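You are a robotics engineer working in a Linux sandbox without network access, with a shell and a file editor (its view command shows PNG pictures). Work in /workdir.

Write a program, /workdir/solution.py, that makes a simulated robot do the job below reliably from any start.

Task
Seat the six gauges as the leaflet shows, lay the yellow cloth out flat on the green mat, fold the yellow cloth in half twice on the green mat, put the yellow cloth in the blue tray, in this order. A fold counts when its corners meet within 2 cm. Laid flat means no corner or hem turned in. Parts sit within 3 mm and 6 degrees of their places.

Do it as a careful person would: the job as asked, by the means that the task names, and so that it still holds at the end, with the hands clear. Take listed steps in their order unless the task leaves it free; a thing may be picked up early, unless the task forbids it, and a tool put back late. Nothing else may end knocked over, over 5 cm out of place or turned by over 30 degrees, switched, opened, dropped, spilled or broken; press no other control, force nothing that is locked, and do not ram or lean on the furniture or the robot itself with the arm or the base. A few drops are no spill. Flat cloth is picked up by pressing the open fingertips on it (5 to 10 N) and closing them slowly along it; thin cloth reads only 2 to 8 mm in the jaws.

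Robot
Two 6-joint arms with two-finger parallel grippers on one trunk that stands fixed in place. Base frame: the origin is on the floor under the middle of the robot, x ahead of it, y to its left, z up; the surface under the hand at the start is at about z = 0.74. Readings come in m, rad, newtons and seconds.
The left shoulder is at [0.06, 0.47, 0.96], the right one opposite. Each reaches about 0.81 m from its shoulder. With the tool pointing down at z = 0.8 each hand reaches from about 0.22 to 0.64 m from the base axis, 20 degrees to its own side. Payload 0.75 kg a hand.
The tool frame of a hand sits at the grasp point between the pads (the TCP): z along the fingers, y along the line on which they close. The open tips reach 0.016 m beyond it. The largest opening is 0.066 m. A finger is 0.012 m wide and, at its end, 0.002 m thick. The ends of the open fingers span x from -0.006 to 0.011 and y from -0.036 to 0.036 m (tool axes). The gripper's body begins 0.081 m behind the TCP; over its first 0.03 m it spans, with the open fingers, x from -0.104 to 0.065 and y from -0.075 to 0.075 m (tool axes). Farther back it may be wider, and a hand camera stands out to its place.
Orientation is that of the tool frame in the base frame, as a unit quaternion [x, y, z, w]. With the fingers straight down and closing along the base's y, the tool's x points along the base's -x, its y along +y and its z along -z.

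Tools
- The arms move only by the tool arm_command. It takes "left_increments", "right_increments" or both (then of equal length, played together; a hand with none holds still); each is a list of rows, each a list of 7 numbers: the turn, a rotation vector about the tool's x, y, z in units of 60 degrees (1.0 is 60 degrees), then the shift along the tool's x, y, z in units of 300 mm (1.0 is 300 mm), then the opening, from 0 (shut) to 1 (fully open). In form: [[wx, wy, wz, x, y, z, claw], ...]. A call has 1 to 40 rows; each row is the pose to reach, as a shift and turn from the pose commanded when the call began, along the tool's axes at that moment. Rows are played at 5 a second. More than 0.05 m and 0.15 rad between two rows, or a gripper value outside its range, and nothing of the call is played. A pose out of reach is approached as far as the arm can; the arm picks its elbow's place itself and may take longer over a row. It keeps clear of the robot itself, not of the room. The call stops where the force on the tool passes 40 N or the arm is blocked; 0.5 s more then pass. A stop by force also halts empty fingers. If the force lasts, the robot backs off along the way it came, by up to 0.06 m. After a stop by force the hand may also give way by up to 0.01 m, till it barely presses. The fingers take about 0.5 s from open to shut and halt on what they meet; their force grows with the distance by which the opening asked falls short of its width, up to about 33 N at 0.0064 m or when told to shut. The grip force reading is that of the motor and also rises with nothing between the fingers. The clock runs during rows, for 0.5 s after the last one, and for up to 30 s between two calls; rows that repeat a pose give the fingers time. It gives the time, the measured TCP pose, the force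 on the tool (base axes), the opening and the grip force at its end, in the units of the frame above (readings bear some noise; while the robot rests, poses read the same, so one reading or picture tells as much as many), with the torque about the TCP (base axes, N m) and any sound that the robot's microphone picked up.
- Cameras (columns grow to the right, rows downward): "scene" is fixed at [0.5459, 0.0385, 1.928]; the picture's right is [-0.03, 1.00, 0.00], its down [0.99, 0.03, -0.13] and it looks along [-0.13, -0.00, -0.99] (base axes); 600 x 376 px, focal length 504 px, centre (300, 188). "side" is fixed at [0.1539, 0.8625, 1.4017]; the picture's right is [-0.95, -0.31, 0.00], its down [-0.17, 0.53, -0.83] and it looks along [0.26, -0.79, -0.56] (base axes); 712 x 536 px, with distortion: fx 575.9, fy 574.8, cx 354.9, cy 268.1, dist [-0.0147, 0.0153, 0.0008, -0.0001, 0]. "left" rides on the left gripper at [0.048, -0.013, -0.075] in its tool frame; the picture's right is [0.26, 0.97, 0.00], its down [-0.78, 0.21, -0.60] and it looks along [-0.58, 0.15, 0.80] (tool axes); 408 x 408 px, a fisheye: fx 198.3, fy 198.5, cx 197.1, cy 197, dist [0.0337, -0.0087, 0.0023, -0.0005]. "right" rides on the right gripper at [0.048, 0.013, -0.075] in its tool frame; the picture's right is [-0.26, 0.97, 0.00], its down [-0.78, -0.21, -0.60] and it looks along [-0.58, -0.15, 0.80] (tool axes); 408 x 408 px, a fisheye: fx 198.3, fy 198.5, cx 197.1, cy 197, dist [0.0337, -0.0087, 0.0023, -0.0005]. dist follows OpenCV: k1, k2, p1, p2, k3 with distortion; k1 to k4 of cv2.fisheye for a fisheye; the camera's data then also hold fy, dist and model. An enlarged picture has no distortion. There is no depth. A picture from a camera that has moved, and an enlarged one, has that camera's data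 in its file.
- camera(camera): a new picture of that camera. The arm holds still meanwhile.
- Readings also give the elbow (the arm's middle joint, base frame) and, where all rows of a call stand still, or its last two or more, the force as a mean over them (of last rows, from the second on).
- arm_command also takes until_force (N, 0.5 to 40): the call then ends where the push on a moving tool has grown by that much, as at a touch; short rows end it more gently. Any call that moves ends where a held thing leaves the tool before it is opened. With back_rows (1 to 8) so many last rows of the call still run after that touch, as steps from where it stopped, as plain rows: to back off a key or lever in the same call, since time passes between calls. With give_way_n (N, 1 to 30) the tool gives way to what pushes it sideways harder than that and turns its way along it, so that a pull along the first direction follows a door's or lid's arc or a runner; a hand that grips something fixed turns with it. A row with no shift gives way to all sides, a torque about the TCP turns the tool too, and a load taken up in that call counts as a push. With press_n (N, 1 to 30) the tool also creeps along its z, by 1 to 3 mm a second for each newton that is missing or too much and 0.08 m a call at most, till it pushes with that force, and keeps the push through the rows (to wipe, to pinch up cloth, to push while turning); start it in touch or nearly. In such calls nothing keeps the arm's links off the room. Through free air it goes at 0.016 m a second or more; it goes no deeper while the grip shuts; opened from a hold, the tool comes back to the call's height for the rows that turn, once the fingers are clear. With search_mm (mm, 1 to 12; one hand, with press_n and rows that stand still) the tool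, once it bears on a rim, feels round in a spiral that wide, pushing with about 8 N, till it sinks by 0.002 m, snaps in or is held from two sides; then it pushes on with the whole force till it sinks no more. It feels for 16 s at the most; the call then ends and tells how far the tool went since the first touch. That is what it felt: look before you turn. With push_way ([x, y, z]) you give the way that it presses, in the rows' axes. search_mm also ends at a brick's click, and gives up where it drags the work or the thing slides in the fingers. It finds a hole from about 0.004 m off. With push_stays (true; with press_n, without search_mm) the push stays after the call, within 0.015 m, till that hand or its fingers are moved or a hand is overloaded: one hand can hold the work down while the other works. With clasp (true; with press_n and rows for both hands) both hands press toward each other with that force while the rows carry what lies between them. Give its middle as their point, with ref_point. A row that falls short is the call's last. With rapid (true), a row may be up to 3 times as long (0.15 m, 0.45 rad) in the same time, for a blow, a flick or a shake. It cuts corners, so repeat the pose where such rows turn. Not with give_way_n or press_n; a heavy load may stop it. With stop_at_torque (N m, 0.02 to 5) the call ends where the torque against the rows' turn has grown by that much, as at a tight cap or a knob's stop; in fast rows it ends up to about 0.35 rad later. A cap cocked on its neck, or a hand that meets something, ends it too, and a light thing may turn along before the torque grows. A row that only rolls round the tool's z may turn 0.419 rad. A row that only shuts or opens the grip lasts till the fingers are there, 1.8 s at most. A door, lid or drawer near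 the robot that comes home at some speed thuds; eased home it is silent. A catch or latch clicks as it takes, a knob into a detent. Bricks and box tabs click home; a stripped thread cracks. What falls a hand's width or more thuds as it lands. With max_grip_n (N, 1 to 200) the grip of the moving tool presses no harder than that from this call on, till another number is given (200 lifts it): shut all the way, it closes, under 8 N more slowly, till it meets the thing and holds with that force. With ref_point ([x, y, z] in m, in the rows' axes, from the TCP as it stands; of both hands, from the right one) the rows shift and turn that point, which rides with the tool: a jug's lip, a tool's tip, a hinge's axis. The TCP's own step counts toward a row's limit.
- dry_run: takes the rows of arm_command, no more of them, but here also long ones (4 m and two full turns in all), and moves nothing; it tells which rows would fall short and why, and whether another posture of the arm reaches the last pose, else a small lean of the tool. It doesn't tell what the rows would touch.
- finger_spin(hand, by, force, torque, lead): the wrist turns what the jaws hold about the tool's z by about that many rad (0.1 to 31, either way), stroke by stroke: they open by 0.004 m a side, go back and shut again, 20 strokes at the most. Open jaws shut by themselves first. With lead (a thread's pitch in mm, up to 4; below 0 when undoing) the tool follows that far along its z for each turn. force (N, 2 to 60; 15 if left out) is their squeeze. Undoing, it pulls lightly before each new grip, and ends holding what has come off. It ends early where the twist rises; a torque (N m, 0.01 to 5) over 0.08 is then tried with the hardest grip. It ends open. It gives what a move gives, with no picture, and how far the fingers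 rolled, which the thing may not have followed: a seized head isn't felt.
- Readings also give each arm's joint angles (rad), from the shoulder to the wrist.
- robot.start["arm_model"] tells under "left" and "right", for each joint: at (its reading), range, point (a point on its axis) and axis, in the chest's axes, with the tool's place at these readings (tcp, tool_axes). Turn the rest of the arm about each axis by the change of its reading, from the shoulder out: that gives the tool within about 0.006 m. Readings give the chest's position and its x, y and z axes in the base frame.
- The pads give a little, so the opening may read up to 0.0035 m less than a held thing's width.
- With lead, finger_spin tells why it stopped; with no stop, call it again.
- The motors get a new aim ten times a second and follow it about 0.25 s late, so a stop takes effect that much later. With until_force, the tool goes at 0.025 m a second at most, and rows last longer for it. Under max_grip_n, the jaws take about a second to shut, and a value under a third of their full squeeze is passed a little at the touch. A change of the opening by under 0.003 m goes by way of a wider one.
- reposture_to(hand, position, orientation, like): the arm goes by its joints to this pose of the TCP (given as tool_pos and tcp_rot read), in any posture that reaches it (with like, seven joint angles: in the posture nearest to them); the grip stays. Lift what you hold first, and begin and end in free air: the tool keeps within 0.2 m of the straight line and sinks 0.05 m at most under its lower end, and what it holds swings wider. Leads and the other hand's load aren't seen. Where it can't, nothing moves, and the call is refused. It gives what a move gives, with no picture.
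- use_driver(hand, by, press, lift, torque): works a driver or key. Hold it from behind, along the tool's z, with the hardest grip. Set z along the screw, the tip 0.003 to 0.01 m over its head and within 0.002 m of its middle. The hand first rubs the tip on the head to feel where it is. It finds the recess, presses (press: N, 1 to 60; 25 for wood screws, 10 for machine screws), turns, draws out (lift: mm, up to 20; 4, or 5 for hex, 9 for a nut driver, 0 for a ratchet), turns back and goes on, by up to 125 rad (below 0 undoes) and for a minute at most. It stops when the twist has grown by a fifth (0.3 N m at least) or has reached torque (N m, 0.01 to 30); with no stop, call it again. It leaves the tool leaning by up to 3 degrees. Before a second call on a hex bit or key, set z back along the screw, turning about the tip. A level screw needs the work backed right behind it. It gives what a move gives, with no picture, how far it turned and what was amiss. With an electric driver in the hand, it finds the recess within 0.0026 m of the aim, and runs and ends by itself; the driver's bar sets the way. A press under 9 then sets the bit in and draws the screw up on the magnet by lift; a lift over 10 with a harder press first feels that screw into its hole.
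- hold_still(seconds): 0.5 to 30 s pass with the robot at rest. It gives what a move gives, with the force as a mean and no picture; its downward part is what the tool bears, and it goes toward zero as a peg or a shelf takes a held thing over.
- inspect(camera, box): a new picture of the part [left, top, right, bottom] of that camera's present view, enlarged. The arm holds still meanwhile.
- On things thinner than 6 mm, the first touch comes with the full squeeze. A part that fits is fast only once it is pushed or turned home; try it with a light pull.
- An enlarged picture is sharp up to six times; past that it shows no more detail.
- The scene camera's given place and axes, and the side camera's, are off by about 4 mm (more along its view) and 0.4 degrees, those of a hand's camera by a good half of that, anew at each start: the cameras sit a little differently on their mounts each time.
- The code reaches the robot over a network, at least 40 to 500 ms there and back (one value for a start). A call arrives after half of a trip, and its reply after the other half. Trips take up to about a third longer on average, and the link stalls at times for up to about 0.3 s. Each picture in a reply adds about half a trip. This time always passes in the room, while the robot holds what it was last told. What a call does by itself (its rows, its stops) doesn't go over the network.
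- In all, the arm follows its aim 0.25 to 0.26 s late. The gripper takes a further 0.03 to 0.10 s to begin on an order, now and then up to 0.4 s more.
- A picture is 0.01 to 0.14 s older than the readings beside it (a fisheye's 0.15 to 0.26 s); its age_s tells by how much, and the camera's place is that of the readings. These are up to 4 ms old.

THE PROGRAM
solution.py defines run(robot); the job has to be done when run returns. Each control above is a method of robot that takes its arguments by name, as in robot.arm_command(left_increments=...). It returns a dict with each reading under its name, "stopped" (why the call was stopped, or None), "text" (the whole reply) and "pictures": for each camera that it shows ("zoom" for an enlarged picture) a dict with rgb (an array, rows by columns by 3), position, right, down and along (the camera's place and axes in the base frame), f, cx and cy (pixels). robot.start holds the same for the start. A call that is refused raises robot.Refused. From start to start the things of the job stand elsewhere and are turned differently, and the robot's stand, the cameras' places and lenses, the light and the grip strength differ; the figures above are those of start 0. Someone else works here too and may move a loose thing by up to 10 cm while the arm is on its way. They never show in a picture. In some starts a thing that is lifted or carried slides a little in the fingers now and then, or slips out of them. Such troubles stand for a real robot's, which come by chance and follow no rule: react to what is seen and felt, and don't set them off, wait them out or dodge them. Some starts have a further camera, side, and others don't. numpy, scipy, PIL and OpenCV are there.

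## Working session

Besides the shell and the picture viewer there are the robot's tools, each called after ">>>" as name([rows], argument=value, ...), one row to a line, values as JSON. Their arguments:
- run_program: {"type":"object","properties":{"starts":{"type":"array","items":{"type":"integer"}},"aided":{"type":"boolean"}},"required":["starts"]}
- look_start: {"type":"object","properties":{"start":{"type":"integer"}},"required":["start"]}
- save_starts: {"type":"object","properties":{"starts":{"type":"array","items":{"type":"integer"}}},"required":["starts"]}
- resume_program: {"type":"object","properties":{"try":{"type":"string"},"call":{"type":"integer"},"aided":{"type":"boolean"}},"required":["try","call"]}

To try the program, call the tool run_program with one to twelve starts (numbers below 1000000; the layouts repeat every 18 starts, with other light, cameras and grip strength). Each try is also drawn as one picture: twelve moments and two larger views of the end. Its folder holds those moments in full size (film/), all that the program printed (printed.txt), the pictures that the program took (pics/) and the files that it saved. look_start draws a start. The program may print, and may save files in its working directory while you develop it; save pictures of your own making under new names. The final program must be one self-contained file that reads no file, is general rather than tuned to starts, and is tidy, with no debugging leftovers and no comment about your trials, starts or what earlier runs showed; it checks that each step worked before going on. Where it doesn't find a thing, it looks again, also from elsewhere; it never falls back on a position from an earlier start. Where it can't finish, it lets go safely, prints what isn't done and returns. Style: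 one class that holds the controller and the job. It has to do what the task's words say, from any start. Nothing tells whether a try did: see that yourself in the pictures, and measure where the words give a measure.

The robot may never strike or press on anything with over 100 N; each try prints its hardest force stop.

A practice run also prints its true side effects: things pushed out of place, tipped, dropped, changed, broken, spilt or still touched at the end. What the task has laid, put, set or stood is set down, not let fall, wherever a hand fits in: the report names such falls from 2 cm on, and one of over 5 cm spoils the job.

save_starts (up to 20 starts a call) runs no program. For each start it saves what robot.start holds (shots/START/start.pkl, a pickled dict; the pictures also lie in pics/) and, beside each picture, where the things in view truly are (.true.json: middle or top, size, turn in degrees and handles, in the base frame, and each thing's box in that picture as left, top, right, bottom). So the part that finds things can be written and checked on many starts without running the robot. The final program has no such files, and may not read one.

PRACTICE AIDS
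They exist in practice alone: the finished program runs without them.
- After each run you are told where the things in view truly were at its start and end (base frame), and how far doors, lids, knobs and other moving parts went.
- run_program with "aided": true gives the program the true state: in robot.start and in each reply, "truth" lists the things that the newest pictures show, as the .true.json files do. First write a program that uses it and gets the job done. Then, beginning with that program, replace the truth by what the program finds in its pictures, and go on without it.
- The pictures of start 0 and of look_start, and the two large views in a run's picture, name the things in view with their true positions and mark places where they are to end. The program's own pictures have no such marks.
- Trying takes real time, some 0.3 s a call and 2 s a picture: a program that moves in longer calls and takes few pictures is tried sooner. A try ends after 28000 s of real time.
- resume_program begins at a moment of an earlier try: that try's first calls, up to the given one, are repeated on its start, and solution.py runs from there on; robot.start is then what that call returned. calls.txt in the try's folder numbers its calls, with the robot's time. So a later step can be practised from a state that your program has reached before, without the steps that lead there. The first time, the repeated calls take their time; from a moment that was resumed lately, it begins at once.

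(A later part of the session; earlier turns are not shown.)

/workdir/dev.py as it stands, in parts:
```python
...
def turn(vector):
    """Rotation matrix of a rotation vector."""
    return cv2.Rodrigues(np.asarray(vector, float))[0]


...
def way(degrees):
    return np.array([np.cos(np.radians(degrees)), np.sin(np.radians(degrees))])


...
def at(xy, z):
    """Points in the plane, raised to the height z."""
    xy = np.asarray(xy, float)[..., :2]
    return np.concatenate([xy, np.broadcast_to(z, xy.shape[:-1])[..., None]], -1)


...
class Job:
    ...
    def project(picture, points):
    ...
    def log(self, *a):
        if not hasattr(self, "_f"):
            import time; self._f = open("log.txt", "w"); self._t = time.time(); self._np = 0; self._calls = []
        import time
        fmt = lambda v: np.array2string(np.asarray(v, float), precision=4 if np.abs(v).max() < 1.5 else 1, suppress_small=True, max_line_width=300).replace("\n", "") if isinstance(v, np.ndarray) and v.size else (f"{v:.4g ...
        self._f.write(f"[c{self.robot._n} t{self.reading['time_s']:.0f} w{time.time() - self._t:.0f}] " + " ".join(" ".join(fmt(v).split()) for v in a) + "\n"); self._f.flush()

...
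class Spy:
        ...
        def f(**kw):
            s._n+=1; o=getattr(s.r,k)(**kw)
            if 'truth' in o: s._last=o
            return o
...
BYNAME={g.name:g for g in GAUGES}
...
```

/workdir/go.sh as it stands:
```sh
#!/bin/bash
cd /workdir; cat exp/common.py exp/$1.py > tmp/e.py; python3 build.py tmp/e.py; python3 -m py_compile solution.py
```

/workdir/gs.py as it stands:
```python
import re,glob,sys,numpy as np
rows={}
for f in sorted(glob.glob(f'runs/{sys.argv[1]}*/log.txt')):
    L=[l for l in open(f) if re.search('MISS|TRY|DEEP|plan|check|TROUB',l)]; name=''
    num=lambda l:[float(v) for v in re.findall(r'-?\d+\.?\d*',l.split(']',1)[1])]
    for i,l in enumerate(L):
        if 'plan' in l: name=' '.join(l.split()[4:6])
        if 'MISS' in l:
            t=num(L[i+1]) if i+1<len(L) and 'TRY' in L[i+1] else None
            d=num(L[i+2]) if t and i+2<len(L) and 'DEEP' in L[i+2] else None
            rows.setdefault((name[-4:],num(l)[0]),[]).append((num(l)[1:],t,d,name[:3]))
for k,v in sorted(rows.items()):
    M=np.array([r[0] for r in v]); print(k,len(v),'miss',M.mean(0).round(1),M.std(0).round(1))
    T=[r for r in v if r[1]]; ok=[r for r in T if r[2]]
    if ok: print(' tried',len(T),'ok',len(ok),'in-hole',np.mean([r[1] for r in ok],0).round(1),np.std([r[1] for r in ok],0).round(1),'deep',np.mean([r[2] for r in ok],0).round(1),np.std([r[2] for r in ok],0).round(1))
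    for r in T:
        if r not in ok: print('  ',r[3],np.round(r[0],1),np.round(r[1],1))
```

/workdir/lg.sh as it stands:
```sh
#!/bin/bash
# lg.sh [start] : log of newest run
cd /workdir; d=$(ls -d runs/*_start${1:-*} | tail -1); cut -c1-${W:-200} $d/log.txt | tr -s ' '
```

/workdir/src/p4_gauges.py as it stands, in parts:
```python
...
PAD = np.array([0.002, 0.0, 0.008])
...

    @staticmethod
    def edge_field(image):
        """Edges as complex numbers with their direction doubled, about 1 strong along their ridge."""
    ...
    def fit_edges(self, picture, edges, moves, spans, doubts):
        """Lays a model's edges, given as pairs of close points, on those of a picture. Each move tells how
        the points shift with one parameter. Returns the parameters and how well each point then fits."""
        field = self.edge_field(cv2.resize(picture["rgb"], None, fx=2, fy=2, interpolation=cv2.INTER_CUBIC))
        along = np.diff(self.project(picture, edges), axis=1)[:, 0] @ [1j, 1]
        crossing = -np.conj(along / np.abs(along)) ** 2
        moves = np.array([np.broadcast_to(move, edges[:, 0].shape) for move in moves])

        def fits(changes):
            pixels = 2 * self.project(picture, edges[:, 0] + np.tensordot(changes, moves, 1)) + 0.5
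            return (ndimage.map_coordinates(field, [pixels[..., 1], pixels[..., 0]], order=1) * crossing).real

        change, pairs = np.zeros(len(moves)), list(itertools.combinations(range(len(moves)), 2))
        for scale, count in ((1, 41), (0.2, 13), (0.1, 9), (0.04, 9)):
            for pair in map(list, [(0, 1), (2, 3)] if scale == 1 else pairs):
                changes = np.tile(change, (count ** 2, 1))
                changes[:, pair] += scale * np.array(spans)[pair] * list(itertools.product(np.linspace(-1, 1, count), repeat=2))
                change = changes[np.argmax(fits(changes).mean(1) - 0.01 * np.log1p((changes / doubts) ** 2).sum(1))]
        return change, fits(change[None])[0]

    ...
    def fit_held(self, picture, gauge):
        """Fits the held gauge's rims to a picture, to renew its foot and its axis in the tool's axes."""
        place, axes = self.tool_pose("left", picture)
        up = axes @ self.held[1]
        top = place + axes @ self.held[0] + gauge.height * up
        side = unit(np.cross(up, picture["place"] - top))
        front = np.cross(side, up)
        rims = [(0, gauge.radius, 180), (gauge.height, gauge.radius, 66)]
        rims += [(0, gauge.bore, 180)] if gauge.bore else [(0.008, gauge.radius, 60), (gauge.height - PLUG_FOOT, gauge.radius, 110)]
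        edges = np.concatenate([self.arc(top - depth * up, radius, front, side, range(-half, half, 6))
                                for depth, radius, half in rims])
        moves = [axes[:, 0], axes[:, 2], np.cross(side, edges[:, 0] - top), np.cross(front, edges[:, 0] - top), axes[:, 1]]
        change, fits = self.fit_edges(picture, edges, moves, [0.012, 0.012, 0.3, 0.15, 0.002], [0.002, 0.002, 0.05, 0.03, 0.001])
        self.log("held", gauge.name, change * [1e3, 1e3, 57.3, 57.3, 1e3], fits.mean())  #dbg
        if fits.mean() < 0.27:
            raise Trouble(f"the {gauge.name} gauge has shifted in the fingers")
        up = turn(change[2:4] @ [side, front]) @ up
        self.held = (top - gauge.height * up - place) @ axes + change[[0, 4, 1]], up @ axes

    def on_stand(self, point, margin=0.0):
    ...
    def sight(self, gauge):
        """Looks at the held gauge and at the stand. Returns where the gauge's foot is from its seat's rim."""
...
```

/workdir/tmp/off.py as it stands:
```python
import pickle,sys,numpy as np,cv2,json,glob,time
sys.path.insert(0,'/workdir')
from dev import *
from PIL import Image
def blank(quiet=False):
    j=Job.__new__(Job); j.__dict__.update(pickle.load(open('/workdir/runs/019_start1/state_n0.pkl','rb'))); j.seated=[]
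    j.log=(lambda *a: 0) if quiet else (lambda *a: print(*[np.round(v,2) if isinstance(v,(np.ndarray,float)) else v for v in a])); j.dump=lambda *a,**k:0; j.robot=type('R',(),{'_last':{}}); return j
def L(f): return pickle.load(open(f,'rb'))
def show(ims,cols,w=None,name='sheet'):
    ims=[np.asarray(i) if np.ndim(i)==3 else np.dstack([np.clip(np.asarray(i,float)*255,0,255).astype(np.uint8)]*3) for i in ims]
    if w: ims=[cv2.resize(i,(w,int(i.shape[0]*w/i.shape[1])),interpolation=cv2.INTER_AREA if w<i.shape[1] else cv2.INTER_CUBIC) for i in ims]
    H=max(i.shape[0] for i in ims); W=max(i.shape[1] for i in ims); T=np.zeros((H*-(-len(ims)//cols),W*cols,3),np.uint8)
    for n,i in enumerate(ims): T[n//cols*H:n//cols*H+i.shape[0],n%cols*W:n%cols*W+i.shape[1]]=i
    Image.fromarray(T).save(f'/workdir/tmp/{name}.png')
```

```bash
cd /workdir; python3 gs.py 028 | cut -c1-190 | head -30; grep -h TROUB runs/028*/log.txt | cut -c1-120
```

```text
('plug', 0.0) 43 miss [-0.6  0.1  0. ] [1.6 1.1 0.8]
 tried 39 ok 20 in-hole [-1.  -0.2 -3.  13.6  0.1] [0.7 0.4 0.8 1.4 0.4] deep [ -0.2  -0.1 -14.6   0.6   0.1] [2.5 0.6 2.  1.5 0.4]
   ora [-1.2  0.9 -0.4] [-1.9 -0.6 -0.9 12.5  0.2]
   gre [0.5 0.6 1.1] [ 0.3 -0.9 -0.8 10.3 -1.2]
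   ora [ 1.1  1.7 -1. ] [-1.9  0.2  2.4 11.4 -0.5]
   blu [0.5 0.  0.3] [-1.8 -0.2 -0.4 13.8 -0. ]
   bla [ 0.4 -0.3 -1. ] [-0.5  0.  -1.2 12.6  0.1]
   bla [ 1.  -0.5  0.5] [-2.4 -0.4  1.2 10.1  1. ]
   bla [-1.3 -0.7  0.3] [-1.1 -0.4  0.7  9.9  1.2]
   gre [-1.4  0.   1. ] [-1.2 -1.  -0.7 12.6 -0.3]
   blu [-1.3 -0.9  0.9] [-1.  -0.3 -1.8 16.4  0.3]
   bla [-2.   1.5 -0.8] [-1.3 -0.5 -1.3 12.2 -0.3]
   ora [-0.6  0.9  0.1] [-1.3 -0.1 -1.9 11.5 -0.1]
   ora [ 0.1  0.8 -0.2] [-1.6 -0.1 -0.7 13.6 -0.1]
   ora [-0.5  0.8 -0.8] [-1.6 -0.1  0.  11.3  0.3]
   blu [-3.4  0.5  0. ] [-0.3 -0.6 -1.1 12.  -0.1]
   blu [-2.8  0.4 -1.7] [-1.4 -0.7  1.9 10.8  0.5]
   blu [ 0.5 -1.7 -1.5] [ 0.8 -1.5 -1.3 11.2  1.9]
   blu [ 0.1  0.4 -0.4] [-1.9 -0.1 -0.   9.8 -0.3]
   blu [-0.7  0.3  0.2] [-2.3 -0.2  1.6 12.1 -0.5]
   blu [ 0.3 -0.1 -0.2] [-1.6 -0.2 -1.7 15.4 -0.3]
('ring', 0.0) 32 miss [-0.4 -0.2  0.2] [1.5 1.3 1.2]
 tried 28 ok 9 in-hole [ 0.2  0.1 -4.4 -7.3  0.5] [1.4 0.5 1.4 4.8 0.4] deep [  0.3  -0.3 -11.4  -0.   -0. ] [1.3 0.6 2.9 1.1 0.6]
   sma [ 0.5 -1.3  0.5] [  5.5  -0.6  -5.4 -10.1   0.9]
   sma [ 0.2 -0.8  2.1] [  2.   -0.4  -1.6 -10.4   0.3]
   sma [ 0.6 -0.5  0.8] [ 3.1 -0.7 -2.4 -7.   0.3]
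   lar [-1.9  1.  -1.9] [ 7.  -0.6  1.3 -8.9 -0.2]
   sma [-0.  -0.5 -1. ] [ 6.9 -0.8 -4.3 -9.7  1. ]
   sma [-0.8  0.3 -0.9] [ 6.  -0.6 -3.7 -8.6  0.2]
   sma [-0.   0.9  0.7] [-0.2  0.  -1.5  1.   1.6]
[c73 t130 w146] TROUBLE held the left wrist would have to flip
[c73 t130 w146] TROUBLE the left wrist would have to flip
[c89 t154 w170] TROUBLE the blue plug gauge is not in view
[c104 t175 w193] TROUBLE the blue plug gauge is not in view
[c119 t197 w214] TROUBLE the blue plug gauge is not in view
[c134 t218 w237] TROUBLE the blue plug gauge is not in view
[c149 t240 w258] TROUBLE the blue plug gauge is not in view
[c164 t261 w281] TROUBLE the blue plug gauge is not in view
[c179 t282 w306] TROUBLE the blue plug gauge is not in view
[c194 t303 w330] TROUBLE end not all gauges could be seated
[c141 t212 w265] TROUBLE held the black plug gauge has shifted in the fingers
[c146 t224 w276] TROUBLE the black plug gauge has shifted in the fingers
[c158 t243 w295] TROUBLE held stopped in row 9 (left hand): the held thing left the tool; the commanded pose is now the 
[c158 t243 w295] TROUBLE stopped in row 9 (left hand): the held thing left the tool; the commanded pose is now the measu
[c126 t203 w241] TROUBLE the large ring gauge is no longer where it stood
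[c160 t252 w308] TROUBLE held the large ring gauge has shifted in the fingers
[c165 t263 w322] TROUBLE the large ring gauge has shifted in the fingers
[c114 t175 w217] TROUBLE held the blue plug gauge has shifted in the fingers
[c119 t188 w228] TROUBLE the blue plug gauge has shifted in the fingers
[c243 t383 w489] TROUBLE held the small ring gauge does not enter its seat
[c248 t395 w501] TROUBLE the small ring gauge does not enter its seat
[c314 t489 w589] TROUBLE held the small ring gauge does not enter its seat
[c319 t500 w597] TROUBLE the small ring gauge does not enter its seat
```

```bash
cd /workdir && W=200 ./lg.sh 46 | grep -E "plan|SIGHT|TRY|mv|TROUB|held|fit stand|DEEP" | awk '/plan small/{p=1} p' | sed 's/ t[0-9]* w[0-9]*\]/]/; s/ w[0-9.]* g[0-9.]*$//' | sed -n '1,36p' | cut -c1-130
```

```text
[c186] plan small ring 2.332 10 -0.7368 -12.47
[c187] mv 14 l:[0.485,0.463,0.809] e[3.3,-1.9,3.0] F[3,0,6]
[c189] mv 5 l:[0.48,0.463,0.761] e[-0.9,-0.9,0.2] F[4,-2,6]
[c190] mv 2 l:[0.48,0.464,0.761] e[-1.0,-0.7,-0.0] F[-4,-2,6]
[c191] mv 13 l:[0.585,0.355,0.832] e[-0.7,1.1,-2.9] F[2,-1,4]
[c192] held small ring [-0.62 -1.26 1.3179 -0.086 0.27 ] 0.5703
[c192] fit stand [ 1.8 0.4 -0.2 -0.8] 124 295
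[c192] SIGHT [-21.2 6.3 29.5] [-0.9384 0.1505]
[c193] mv 6 l:[0.591,0.352,0.814] e[-0.8,-0.7,0.3] F[-16,4,2]
[c194] held small ring [-0.12 0.52 -0.573 0.487 0.1533] 0.6552
[c194] fit stand [ 0.1633 0. -0.0286 -0.5533] 101 295
[c194] SIGHT [-13.1 1.8 10.9] [-8.6 2.7]
[c195] mv 4 l:[0.598,0.352,0.808] e[-0.6,-0.1,0.7] F[-17,3,2]
[c196] held small ring [ 0. 0. 0.4011 -0.1289 0.0267] 0.6658
[c196] fit stand [-0.1167 -0.07 0. -0.64 ] 112 295
[c196] SIGHT [-5.7 2.2 4.7] [-9.1 2.7]
[c197] mv 8 l:[0.607,0.35,0.802] e[0.6,0.3,3.8] F[-23,6,7]
[c198] held small ring [ 0.7 -0.3 -10.7 -0.9 -0.3] 0.4808
[c198] fit stand [ 0.42 0.2333 0.0191 -0.8 ] 105 289
[c198] SIGHT [-0.1873 0.0418 -1.4752] [1.334 1.2738]
[c198] TRY [-0.1919 0.0004 -1.4752] [1. 1.6]
[c199] mv 3 l:[0.606,0.349,0.812] e[-0.8,-0.0,-0.9] F[0,0,-10]
[c200] mv 7 l:[0.592,0.352,0.815] e[0.2,-0.9,0.5] F[-14,4,3]
[c201] held small ring [-2. 0.8 -4.8 -0.8 0.5] 0.5931
[c201] fit stand [ 0.8283 0.4083 -0.3343 -0.6067] 91 295
[c201] SIGHT [-11.6 2.1 11.9] [-4.9 1.4]
[c202] mv 4 l:[0.598,0.35,0.808] e[0.0,-1.7,1.2] F[-15,3,3]
[c203] held small ring [ 0.12 -0.12 -0.0287 -0.3295 0.02 ] 0.6095
[c203] fit stand [-0.1167 -0.42 0.1433 -0.46 ] 92 292
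[c203] SIGHT [-5.8 0.9 4.4] [-4.8 1.1]
[c204] mv 8 l:[0.604,0.349,0.802] e[-1.6,-1.2,4.3] F[-20,3,7]
[c205] held small ring [ 0. -0.6 -3.3 -0.4 -0.1] 0.6177
[c205] fit stand [ 0.1283 0.1633 -0.0525 -0.44 ] 96 286
[c205] SIGHT [-0.8723 0.0271 -0.8024] [-1.2518 0.2615]
[c205] TRY [-0.8576 -0.1619 -0.8024] [-1.2652 -0.044 ]
[c206] mv 3 l:[0.605,0.35,0.813] e[-0.8,-1.1,0.7] F[0,0,-10]
```

```bash
cd /workdir && cat runs/028*/log.txt | grep -E "held [a-z]* plug|TRY|DEEP" | grep -B1 -A2 TRY | grep -v "^--" | awk '/held/{h=$0} /TRY/{if(t!="")print t, "NO"; t=substr(h,index(h,"plug")+5) " | " substr($0,index($0,"TRY")+4); if (h=="") t=""; h=""} /DEEP/{if(t!="")print t,"OK"; t=""; h=""}' | python3 -c "
import sys,re
for l in sys.stdin:
    v=[float(x) for x in re.findall(r'-?\d+\.?\d*(?:e-?\d+)?',l)]; print(' '.join(f'{x:5.1f}' for x in v[:5]),f'{v[5]:.2f} |',' '.join(f'{x:5.1f}' for x in v[6:]),l.split()[-1])"
```

```text
 -1.1   1.2  -3.4  -0.6   0.4 0.52 |   0.0   0.3  -3.3  15.0  -0.7 OK
  0.6  -1.2  -3.3  -0.1  -0.4 0.50 |  -1.6  -0.1  -2.0  16.7   1.4 OK
  1.1  -3.4  -1.5  -0.9  -0.6 0.47 |  -1.9  -0.6  -0.9  12.5   0.2 NO
  0.8  -1.8  -2.3  -0.7  -0.4 0.50 |  -1.4  -0.5  -2.1  15.0   0.4 OK
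  0.1  -0.1  -1.3   0.1   0.0 0.54 |   0.3  -0.9  -0.8  10.3  -1.2 NO
  0.1  -0.5  -4.7   0.1  -0.1 0.57 |  -1.0  -0.0  -2.9  12.3   0.1 OK
  2.0  -6.1  -1.4  -0.9  -0.7 0.53 |  -1.9   0.2   2.4  11.4  -0.5 NO
 -0.1  -0.2  -3.2  -0.6  -0.0 0.60 |  -1.2   0.1  -3.4  13.3   0.5 OK
  0.7  -2.9  -3.4  -0.5  -0.4 0.53 |  -1.8  -0.2  -0.4  13.8  -0.0 NO
 -0.2   0.1  -2.6  -0.4  -0.0 0.64 |  -1.5  -0.5  -2.9  13.8   0.4 OK
  1.5  -2.8  -1.0  -0.2  -0.7 0.45 |  -0.5   0.0  -1.2  12.6   0.1 NO
  1.0  -6.7   1.0   1.1   0.5 0.43 |  -2.4  -0.4   1.2  10.1   1.0 NO
  3.0  -4.7  -0.2   0.5   0.3 0.30 |  -1.1  -0.4   0.7   9.9   1.2 NO
  2.5   1.9  -1.7  -0.6  -0.2 0.27 |  -0.4  -0.3  -3.8  12.1  -0.2 OK
  0.1   0.1  -1.9  -0.5  -0.1 0.61 |  -1.5  -0.8  -2.1  13.7  -0.0 OK
 -0.4   0.2  -4.4  -1.5   0.0 0.56 |  -1.5  -0.3  -2.7  14.6   0.5 OK
 -0.6   0.7  -3.3  -1.2   0.0 0.59 |  -0.6   0.7  -4.9  13.8  -0.2 OK
  0.7  -1.2  -2.5   0.1   0.3 0.56 |  -1.1  -0.3  -2.8  13.2   0.6 OK
  0.8  -1.5  -2.7  -0.8  -0.6 0.58 |  -1.0  -0.6  -2.3  13.1  -0.4 OK
 -0.2  -0.8  -4.3  -0.2  -0.0 0.64 |  -1.2  -1.0  -0.7  12.6  -0.3 NO
 -0.6   0.1  -5.2  -0.6   0.1 0.61 |  -1.4  -0.5  -2.7  14.8   0.3 OK
  0.5  -1.1  -1.9  -0.7  -0.1 0.59 |  -1.3  -0.5  -2.9  12.3  -0.1 OK
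 -0.5   0.3  -6.7  -0.4  -0.0 0.67 |  -1.0  -0.3  -1.8  16.4   0.3 NO
  0.1  -0.3  -1.6  -0.3  -0.1 0.57 |  -1.1  -0.2  -4.5  10.0  -0.3 OK
  1.0  -2.3  -1.9  -0.6  -0.6 0.62 |  -1.3  -0.5  -1.3  12.2  -0.3 NO
 -0.3   0.4  -2.0  -0.4   0.0 0.70 |  -0.9  -0.3  -3.0  13.1   0.2 OK
 -0.9   1.3  -2.9   0.2   0.3 0.55 |   1.3   0.2  -3.7  14.1   0.3 OK
  1.8  -2.8  -0.9  -0.6  -0.7 0.57 |  -1.3  -0.1  -1.9  11.5  -0.1 NO
  1.0  -1.7  -3.5  -0.6  -0.5 0.58 |  -1.6  -0.1  -0.7  13.6  -0.1 NO
  2.2  -4.7  -1.0  -0.2  -0.7 0.47 |  -1.6  -0.1   0.0  11.3   0.3 NO
  1.4  -2.2  -1.3  -0.7  -0.4 0.47 |  -0.9   0.3  -2.6  12.8  -0.0 OK
  1.6  -2.7   0.0  -0.8  -0.3 0.44 |  -0.3  -0.6  -1.1  12.0  -0.1 NO
  1.0  -5.7  -0.6   0.1  -0.2 0.42 |  -1.4  -0.7   1.9  10.8   0.5 NO
  1.3  -1.8   0.0   1.2   0.8 0.29 |   0.8  -1.5  -1.3  11.2   1.9 NO
  2.2  -5.2   0.0  -0.2  -0.4 0.50 |  -1.9  -0.1  -0.0   9.8  -0.3 NO
  2.7  -7.1  -0.2  -0.8  -0.6 0.44 |  -2.3  -0.2   1.6  12.1  -0.5 NO
 -0.9   2.3  -4.8  -0.8  -0.1 0.55 |  -1.6  -0.2  -1.7  15.4  -0.3 NO
  0.2  -0.5  -3.5  -0.8  -0.1 0.58 |  -1.3   0.1  -3.0  13.4   0.1 OK
  0.7  -0.7  -2.8  -0.8  -0.3 0.55 |  -1.8  -0.5  -2.1  14.6  -0.1 OK
```

```bash
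cd /workdir && cat runs/028*/log.txt | grep -E "held [a-z]* ring|fit stand|TRY|DEEP|mv" | awk '/mv/{m=$0; sub(/.* e\[/,"",m); sub(/\].*/,"",m); h=""} /held/{h=$0} /fit stand/{s=$0} /TRY/{if(t!="")print t, "NO"; t=substr(h,index(h,"ring")+5) " | " substr(s,index(s,"stand")+5) " | " substr($0,index($0,"TRY")+4) " | " m; if (h=="") t=""; h=""} /DEEP/{if(t!="")print t,"OK"; t=""; h=""}' | python3 -c "
import sys,re
for l in sys.stdin:
    v=[float(x) for x in re.findall(r'-?\d+\.?\d*(?:e-?\d+)?',l)]; f=lambda v:' '.join(f'{x:4.1f}' for x in v); print(f(v[:3]),f'{v[5]:.2f} |',f(v[6:8]),f(v[9:10]),int(v[10]),'|',f(v[12:16]),'|',f(v[17:]),l.split()[-1])"
```

```text
-3.0  4.9 -0.2 0.44 |  0.1  0.1 -1.6 99 |  5.5 -0.6 -5.4 -10.1 | -0.6  1.7  4.0 NO
 0.0  0.2  0.9 0.70 |  0.8 -0.2 -0.8 82 | -0.1  0.4 -6.3 -9.3 | -1.9  1.3  0.2 OK
-0.1 -0.1 -0.2 0.67 |  1.7 -1.9 -0.5 80 | -1.1 -0.2 -5.9 -8.7 | -1.5 -1.8 -1.4 OK
-0.3  1.6  0.9 0.55 |  1.1  0.1 -1.1 100 |  2.0 -0.4 -1.6 -10.4 | -0.5 -1.1  3.9 NO
-0.5  0.4 -2.3 0.54 |  1.4 -0.6 -0.6 108 |  3.1 -0.7 -2.4 -7.0 |  0.9 -0.7  2.3 NO
 0.1 -0.2  0.2 0.51 | -0.3 -0.0 -1.1 92 |  1.5  0.5 -2.6 -9.5 | -0.0 -0.4  0.5 OK
-4.2 -1.2 -0.9 0.30 |  0.3  0.6 -0.9 91 |  7.0 -0.6  1.3 -8.9 | -2.3 -1.1  1.5 NO
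-2.0  1.3 -15.5 0.51 | -0.2 -1.1  0.1 79 | -1.3  0.3 -2.8  5.7 | -2.6 -0.6  1.5 OK
-3.0  4.1 -1.0 0.38 |  0.3  0.2 -1.1 96 |  6.9 -0.8 -4.3 -9.7 | -0.0  0.3  1.9 NO
-0.2  1.0 -1.1 0.36 | -0.0  0.0 -0.9 104 |  6.0 -0.6 -3.7 -8.6 |  0.5 -0.5  1.1 NO
 0.1 -0.2  0.2 0.50 | -0.3 -0.2 -1.0 109 |  2.3 -0.3 -2.5 -5.1 | -0.6  1.3  1.7 OK
 0.0  0.1 -0.2 0.57 |  1.5 -1.6 -0.4 97 | -0.8 -0.3 -5.3 -9.5 | -2.2 -0.4  1.4 OK
 0.7 -0.3 -10.7 0.48 |  0.4  0.2 -0.8 105 | -0.2  0.0 -1.5  1.0 |  0.6  0.3  3.8 NO
 0.0 -0.6 -3.3 0.62 |  0.1  0.2 -0.4 96 | -0.9 -0.2 -0.8 -1.3 | -1.6 -1.2  4.3 NO
-3.2  7.6  0.2 0.30 |  1.2  0.5  0.1 88 |  8.7  0.9 -5.6 -9.0 |  0.0 -1.5  5.0 NO
-0.1  0.4  0.0 0.32 | -0.2 -0.1 -0.1 91 |  4.1 -0.5 -4.4 -10.0 |  0.5 -2.0  2.7 NO
 0.0  0.1 -0.3 0.31 | -0.1 -0.0  0.1 89 |  3.6  1.4 -4.6 -9.3 |  0.5 -1.3  2.8 NO
-0.1  0.2  0.0 0.31 | -0.2 -0.2  0.1 91 |  2.4  1.3 -4.3 -9.6 |  0.0 -1.0  2.8 OK
 0.1  0.0  0.2 0.32 | -0.1 -0.1 -0.1 88 |  3.6 -0.0 -4.7 -9.6 |  0.6 -1.0  2.9 NO
 0.1 -0.5 -0.9 0.60 |  0.9  0.4 -0.6 55 |  0.7 -1.0 -0.1 -7.9 |  1.8 -0.7  5.4 NO
-0.2  0.2 -1.1 0.62 |  1.0  0.6 -0.5 63 |  0.6 -0.6 -0.7 -7.5 |  1.0 -0.8  4.3 NO
 0.0 -0.2 -1.0 0.61 |  1.1  0.2 -0.0 54 |  0.9  1.5 -0.5 -7.9 |  1.0 -1.9  5.3 NO
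 0.1 -0.2 -0.9 0.61 |  1.9  1.2 -0.7 56 |  0.3 -1.8  1.0 -8.7 |  1.4 -2.6  5.5 NO
 0.0  0.1 -0.4 0.64 |  1.5  1.0 -0.8 62 |  0.6 -0.2  0.5 -9.7 |  0.7 -1.4  4.3 NO
 0.0  0.1 -0.3 0.61 |  1.9  0.8 -0.7 69 |  0.6  0.1  0.5 -9.5 |  1.2 -2.8  5.4 NO
 0.0  0.1 -0.2 0.61 |  1.4  0.5 -0.4 65 |  0.9 -1.2  1.1 -10.1 | -0.0 -1.4  5.2 NO
 0.1 -0.2  0.7 0.64 |  0.2 -0.1 -0.2 85 | -0.3 -0.2 -5.5 -10.3 | -1.4  1.0 -0.2 OK
 0.1 -0.2  0.6 0.60 |  1.2 -0.5 -0.4 83 | -0.8 -0.2 -4.8 -9.2 | -1.0 -1.4  0.5 OK
```

```bash
cd /workdir && python3 - <<'EOF'
p=open('src/p4_gauges.py').read()
old=p[p.index("        change, pairs = np.zeros(len(moves))"):p.index("    @staticmethod\n    def arc")]
new='''        def search(change, chosen, scale, count):
            changes = np.tile(change, (count ** len(chosen), 1))
            grid = list(itertools.product(np.linspace(-scale, scale, count), repeat=len(chosen)))
            changes[:, list(chosen)] += np.array(spans)[list(chosen)] * grid
            scores = fits(changes).mean(1) - 0.01 * np.log1p((changes / doubts) ** 2).sum(1)
            return scores.max(), changes[scores.argmax()]

        results = []
        for order in ((0, 1), (2, 3)), ((2, 3), (0, 1)), ((0, 2), (1, 3)):
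            change = np.zeros(len(moves))
            for chosen in order:
                change = search(change, chosen, 1, 37)[1]
            results.append(search(search(change, (0, 1, 2), 0.2, 9)[1], range(3, len(moves)), 0.3, 9))
        change = max(results, key=lambda result: result[0])[1]
        for scale, chosen in itertools.product((0.15, 0.06, 0.03), itertools.combinations(range(len(moves)), 2)):
            change = search(change, chosen, scale, 7)[1]
        return change, fits(change[None])[0]

'''
p=p.replace(old,new)
p=p.replace('''        moves = [axes[:, 0], axes[:, 2], np.cross(side, edges[:, 0] - top), np.cross(front, edges[:, 0] - top), axes[:, 1]]
''','''        pad = place + axes @ PAD
        moves = [axes[:, 0], axes[:, 2], *(np.cross(axis, edges[:, 0] - pad) for axis in (side, front)), axes[:, 1]]
''')
p=p.replace('''        up = turn(change[2:4] @ [side, front]) @ up
        self.held = (top - gauge.height * up - place) @ axes + change[[0, 4, 1]], up @ axes
''','''        swing = turn(change[2:4] @ [side, front] @ axes)
        self.held = PAD + swing @ (self.held[0] - PAD) + change[[0, 4, 1]], swing @ self.held[1]
''')
open('src/p4_gauges.py','w').write(p)
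EOF
./go.sh e11; cat > tmp/t3.py <<'EOF'
import sys; sys.path.insert(0,'/workdir/tmp')
from off import *
import re
ims=[]
for run in sorted(glob.glob('/workdir/runs/028_start*')):
    j=blank(True); j.mount=L(run+'/state_end.pkl')['mount']
    lines=open(run+'/log.txt').read().split('\n')
    for i,l in enumerate(lines):
        if 'TRY' in l:
            c=int(re.match(r'\[c(\d+)',l).group(1)); D=L(f'{run}/d_{c:04d}_sight.pkl'); g=BYNAME[D['gauge']]; P=D['picture']
            old=[x for x in lines[i-4:i] if 'held' in x][0]; osc=float(old.split()[-1]); cnt=int([x for x in lines[i-4:i] if 'fit stand' in x][0].split()[-2])
            if osc>0.48 and not (g.bore and cnt<70): continue
            out=[]; j.log=lambda *a: out.append(a); j.held=D['held']; j.stand=D['stand']; j.locate=lambda h:P
            t=time.time()
            try: o=j.sight(g)
            except Trouble as e: print(e); continue
            print(run[-2:],c,g.name[:3],osc,'->',round(out[0][-1],2),out[0][2].round(1),out[1][1].round(1),*out[1][2:],np.round(o*1e3,1),round(time.time()-t,2))
            if g.bore and cnt<70 and len(ims)<2:
                im=cv2.resize(P['rgb'],None,fx=1.6,fy=1.6,interpolation=cv2.INTER_CUBIC); m,yaw=j.stand; R=np.array([way(yaw),way(yaw+90)])
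                pts=[(x,y,z) for x in np.linspace(-.056,.056,15) for y in np.linspace(-.104,.104,27) for z in (0.77,0.74) if abs(x)>.055 or abs(y)>.103]
                for x,y,z in pts:
                    u=(j.project(P,at(m+np.array([x,y])@R,z))+0.5)*1.6-0.5; cv2.circle(im,tuple(np.round(u).astype(int).tolist()),1,(0,255,0) if z>0.75 else (0,0,255),-1)
                ims.append(im[20:480,20:620])
show(ims,2)
EOF
python3 tmp/t3.py
```

```text
22 57 ora 0.4688 -> 0.54 [ 0.  -0.2 -3.5 -0.8 -0.1] [ 0.2  0.1  0.2 -0.8] 71 125 [-1.5 -1.1 -2.3] 0.64
25 115 bla 0.451 -> 0.58 [ 0.5 -0.5 -4.3 -0.1 -0.2] [-0.1  0.3 -0.5 -0.3] 41 139 [-2.  -0.2 -1.6] 0.63
25 122 bla 0.4338 -> 0.55 [-0.6  1.5 -4.5  0.   0.3] [ 0.   0.4 -0.8 -0. ] 44 136 [-1.6 -0.  -2.8] 0.64
25 129 bla 0.3022 -> 0.37 [ 0.7  3.1 -5.6 -0.4  0.1] [-0.1  0.1 -0.2  0.9] 45 128 [ 0.1 -0.7 -2.6] 0.64
25 136 bla 0.2746 -> 0.43 [-1.4  2.  -6.  -1.3 -0.4] [ 0.1 -0.3  0.3  0.2] 33 126 [-1.7 -0.6  1.1] 0.65
25 197 sma 0.4372 -> 0.61 [ -1.3   0.  -11.5  -1.    0.2] [ 0.1  0.1 -0.1 -1.5] 97 295 [ 0.2 -0.5 -1.5] 1.0
31 155 lar 0.2986 -> 0.5 [  0.3   1.6 -21.1  -4.2  -0.1] [ 0.4  0.6 -0.  -0.9] 92 258 [ 0.  -0.9 -2.9] 1.03
38 124 sma 0.3772 -> 0.61 [ -1.1   0.5 -12.6  -0.5   0.2] [ 0.3  0.3 -0.  -1.2] 96 295 [ 1.5 -1.4 -1.3] 1.12
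38 131 sma 0.3559 -> 0.5 [ 1.9 -3.5 -5.9 -0.7  0.3] [-0.   0.  -0.  -0.9] 104 295 [ 1.3 -1.  -0.3] 1.1
46 64 ora 0.4703 -> 0.52 [ 0.6 -1.  -3.4 -0.2 -0.3] [ 0.1  0.1  0.1 -0.5] 83 135 [-1.  -0.1 -1.9] 0.69
46 71 ora 0.4658 -> 0.52 [ 0.   0.5 -3.6 -0.8 -0. ] [ 0.1  0.   0.  -0.4] 78 131 [-0.9  0.2 -3.5] 0.64
46 88 blu 0.4389 -> 0.54 [ 0.5 -0.4 -3.3 -1.2 -0.2] [ 0.   0.5  0.1 -0.4] 76 151 [-1.6 -1.  -1.4] 0.66
46 95 blu 0.4232 -> 0.46 [-0.1  0.5 -3.6 -0.6 -0.2] [ 0.   0.7 -0.1 -0.4] 63 141 [-0.2 -0.3 -1.3] 0.62
46 102 blu 0.2944 -> 0.36 [ 0.6 -1.6 -2.3 -1.2 -0.6] [ 0.1 -0.1 -0.1 -0.2] 60 134 [-1.2 -0.7 -0.1] 0.62
46 150 blu 0.4423 -> 0.64 [ 0.   0.  -3.8 -1.1  0.1] [-0.4 -0.2  0.2  0.4] 72 151 [-1.5  0.3 -2.8] 0.65
46 212 sma 0.3037 -> 0.52 [-0.5 -0.1 -7.2 -1.   0. ] [ 1.2  0.4 -0.3  0. ] 88 277 [ 0.6  1.  -1.4] 0.9
46 219 sma 0.3239 -> 0.32 [-0.1  0.4  0.   0.3 -0. ] [-0.2 -0.1  0.1 -0.1] 91 286 [ 4.  -1.3 -4.5] 0.92
46 226 sma 0.3095 -> 0.31 [ 0.   0.  -0.3 -0.1 -0. ] [-0.1 -0.1  0.   0.1] 89 284 [ 3.8  0.7 -4.6] 0.92
46 233 sma 0.3108 -> 0.31 [-0.1  0.2  0.  -0.6 -0.6] [-0.1 -0.1 -0.1  0. ] 91 286 [ 2.7  0.7 -4.3] 0.94
46 242 sma 0.3204 -> 0.32 [ 0.2 -0.2  0.   0.  -0.1] [-0.1 -0.1  0.  -0.1] 88 285 [ 3.1 -0.8 -4.6] 0.93
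46 271 sma 0.6048 -> 0.61 [ 0.1 -0.5 -0.8  0.1 -0.1] [ 1.4  0.7 -0.3 -0.7] 64 227 [ 0.5 -0.7 -0.1] 0.82
46 278 sma 0.6221 -> 0.62 [-0.1  0.  -1.1 -0.1 -0.1] [ 1.   0.7 -0.6 -0.5] 64 224 [ 0.7 -0.4 -0.6] 0.84
46 285 sma 0.608 -> 0.61 [ 0.  -0.1 -1.  -0.3  0. ] [ 1.4  1.4 -0.6 -0.5] 55 221 [ 0.4  0.3 -0.1] 0.82
46 292 sma 0.6144 -> 0.62 [ 0.1 -0.1 -1.  -0.3  0. ] [ 1.9  1.1 -0.8 -0.7] 56 221 [ 0.9 -1.4  0.9] 0.83
46 299 sma 0.6385 -> 0.64 [ 0.1 -0.1 -0.3 -0.1 -0.1] [ 1.5  1.1 -0.8 -0.8] 61 217 [ 0.4 -0.2  0.7] 0.82
46 306 sma 0.6106 -> 0.61 [ 0.   0.   0.  -0.1  0. ] [ 1.9  0.7 -0.6 -0.7] 70 214 [0.5 0.3 0.6] 0.85
46 313 sma 0.6106 -> 0.61 [ 0.   0.1 -0.2  0.3 -0.1] [ 1.4  0.5 -0.3 -0.4] 67 215 [ 1.2 -0.9  1.1] 0.88
```

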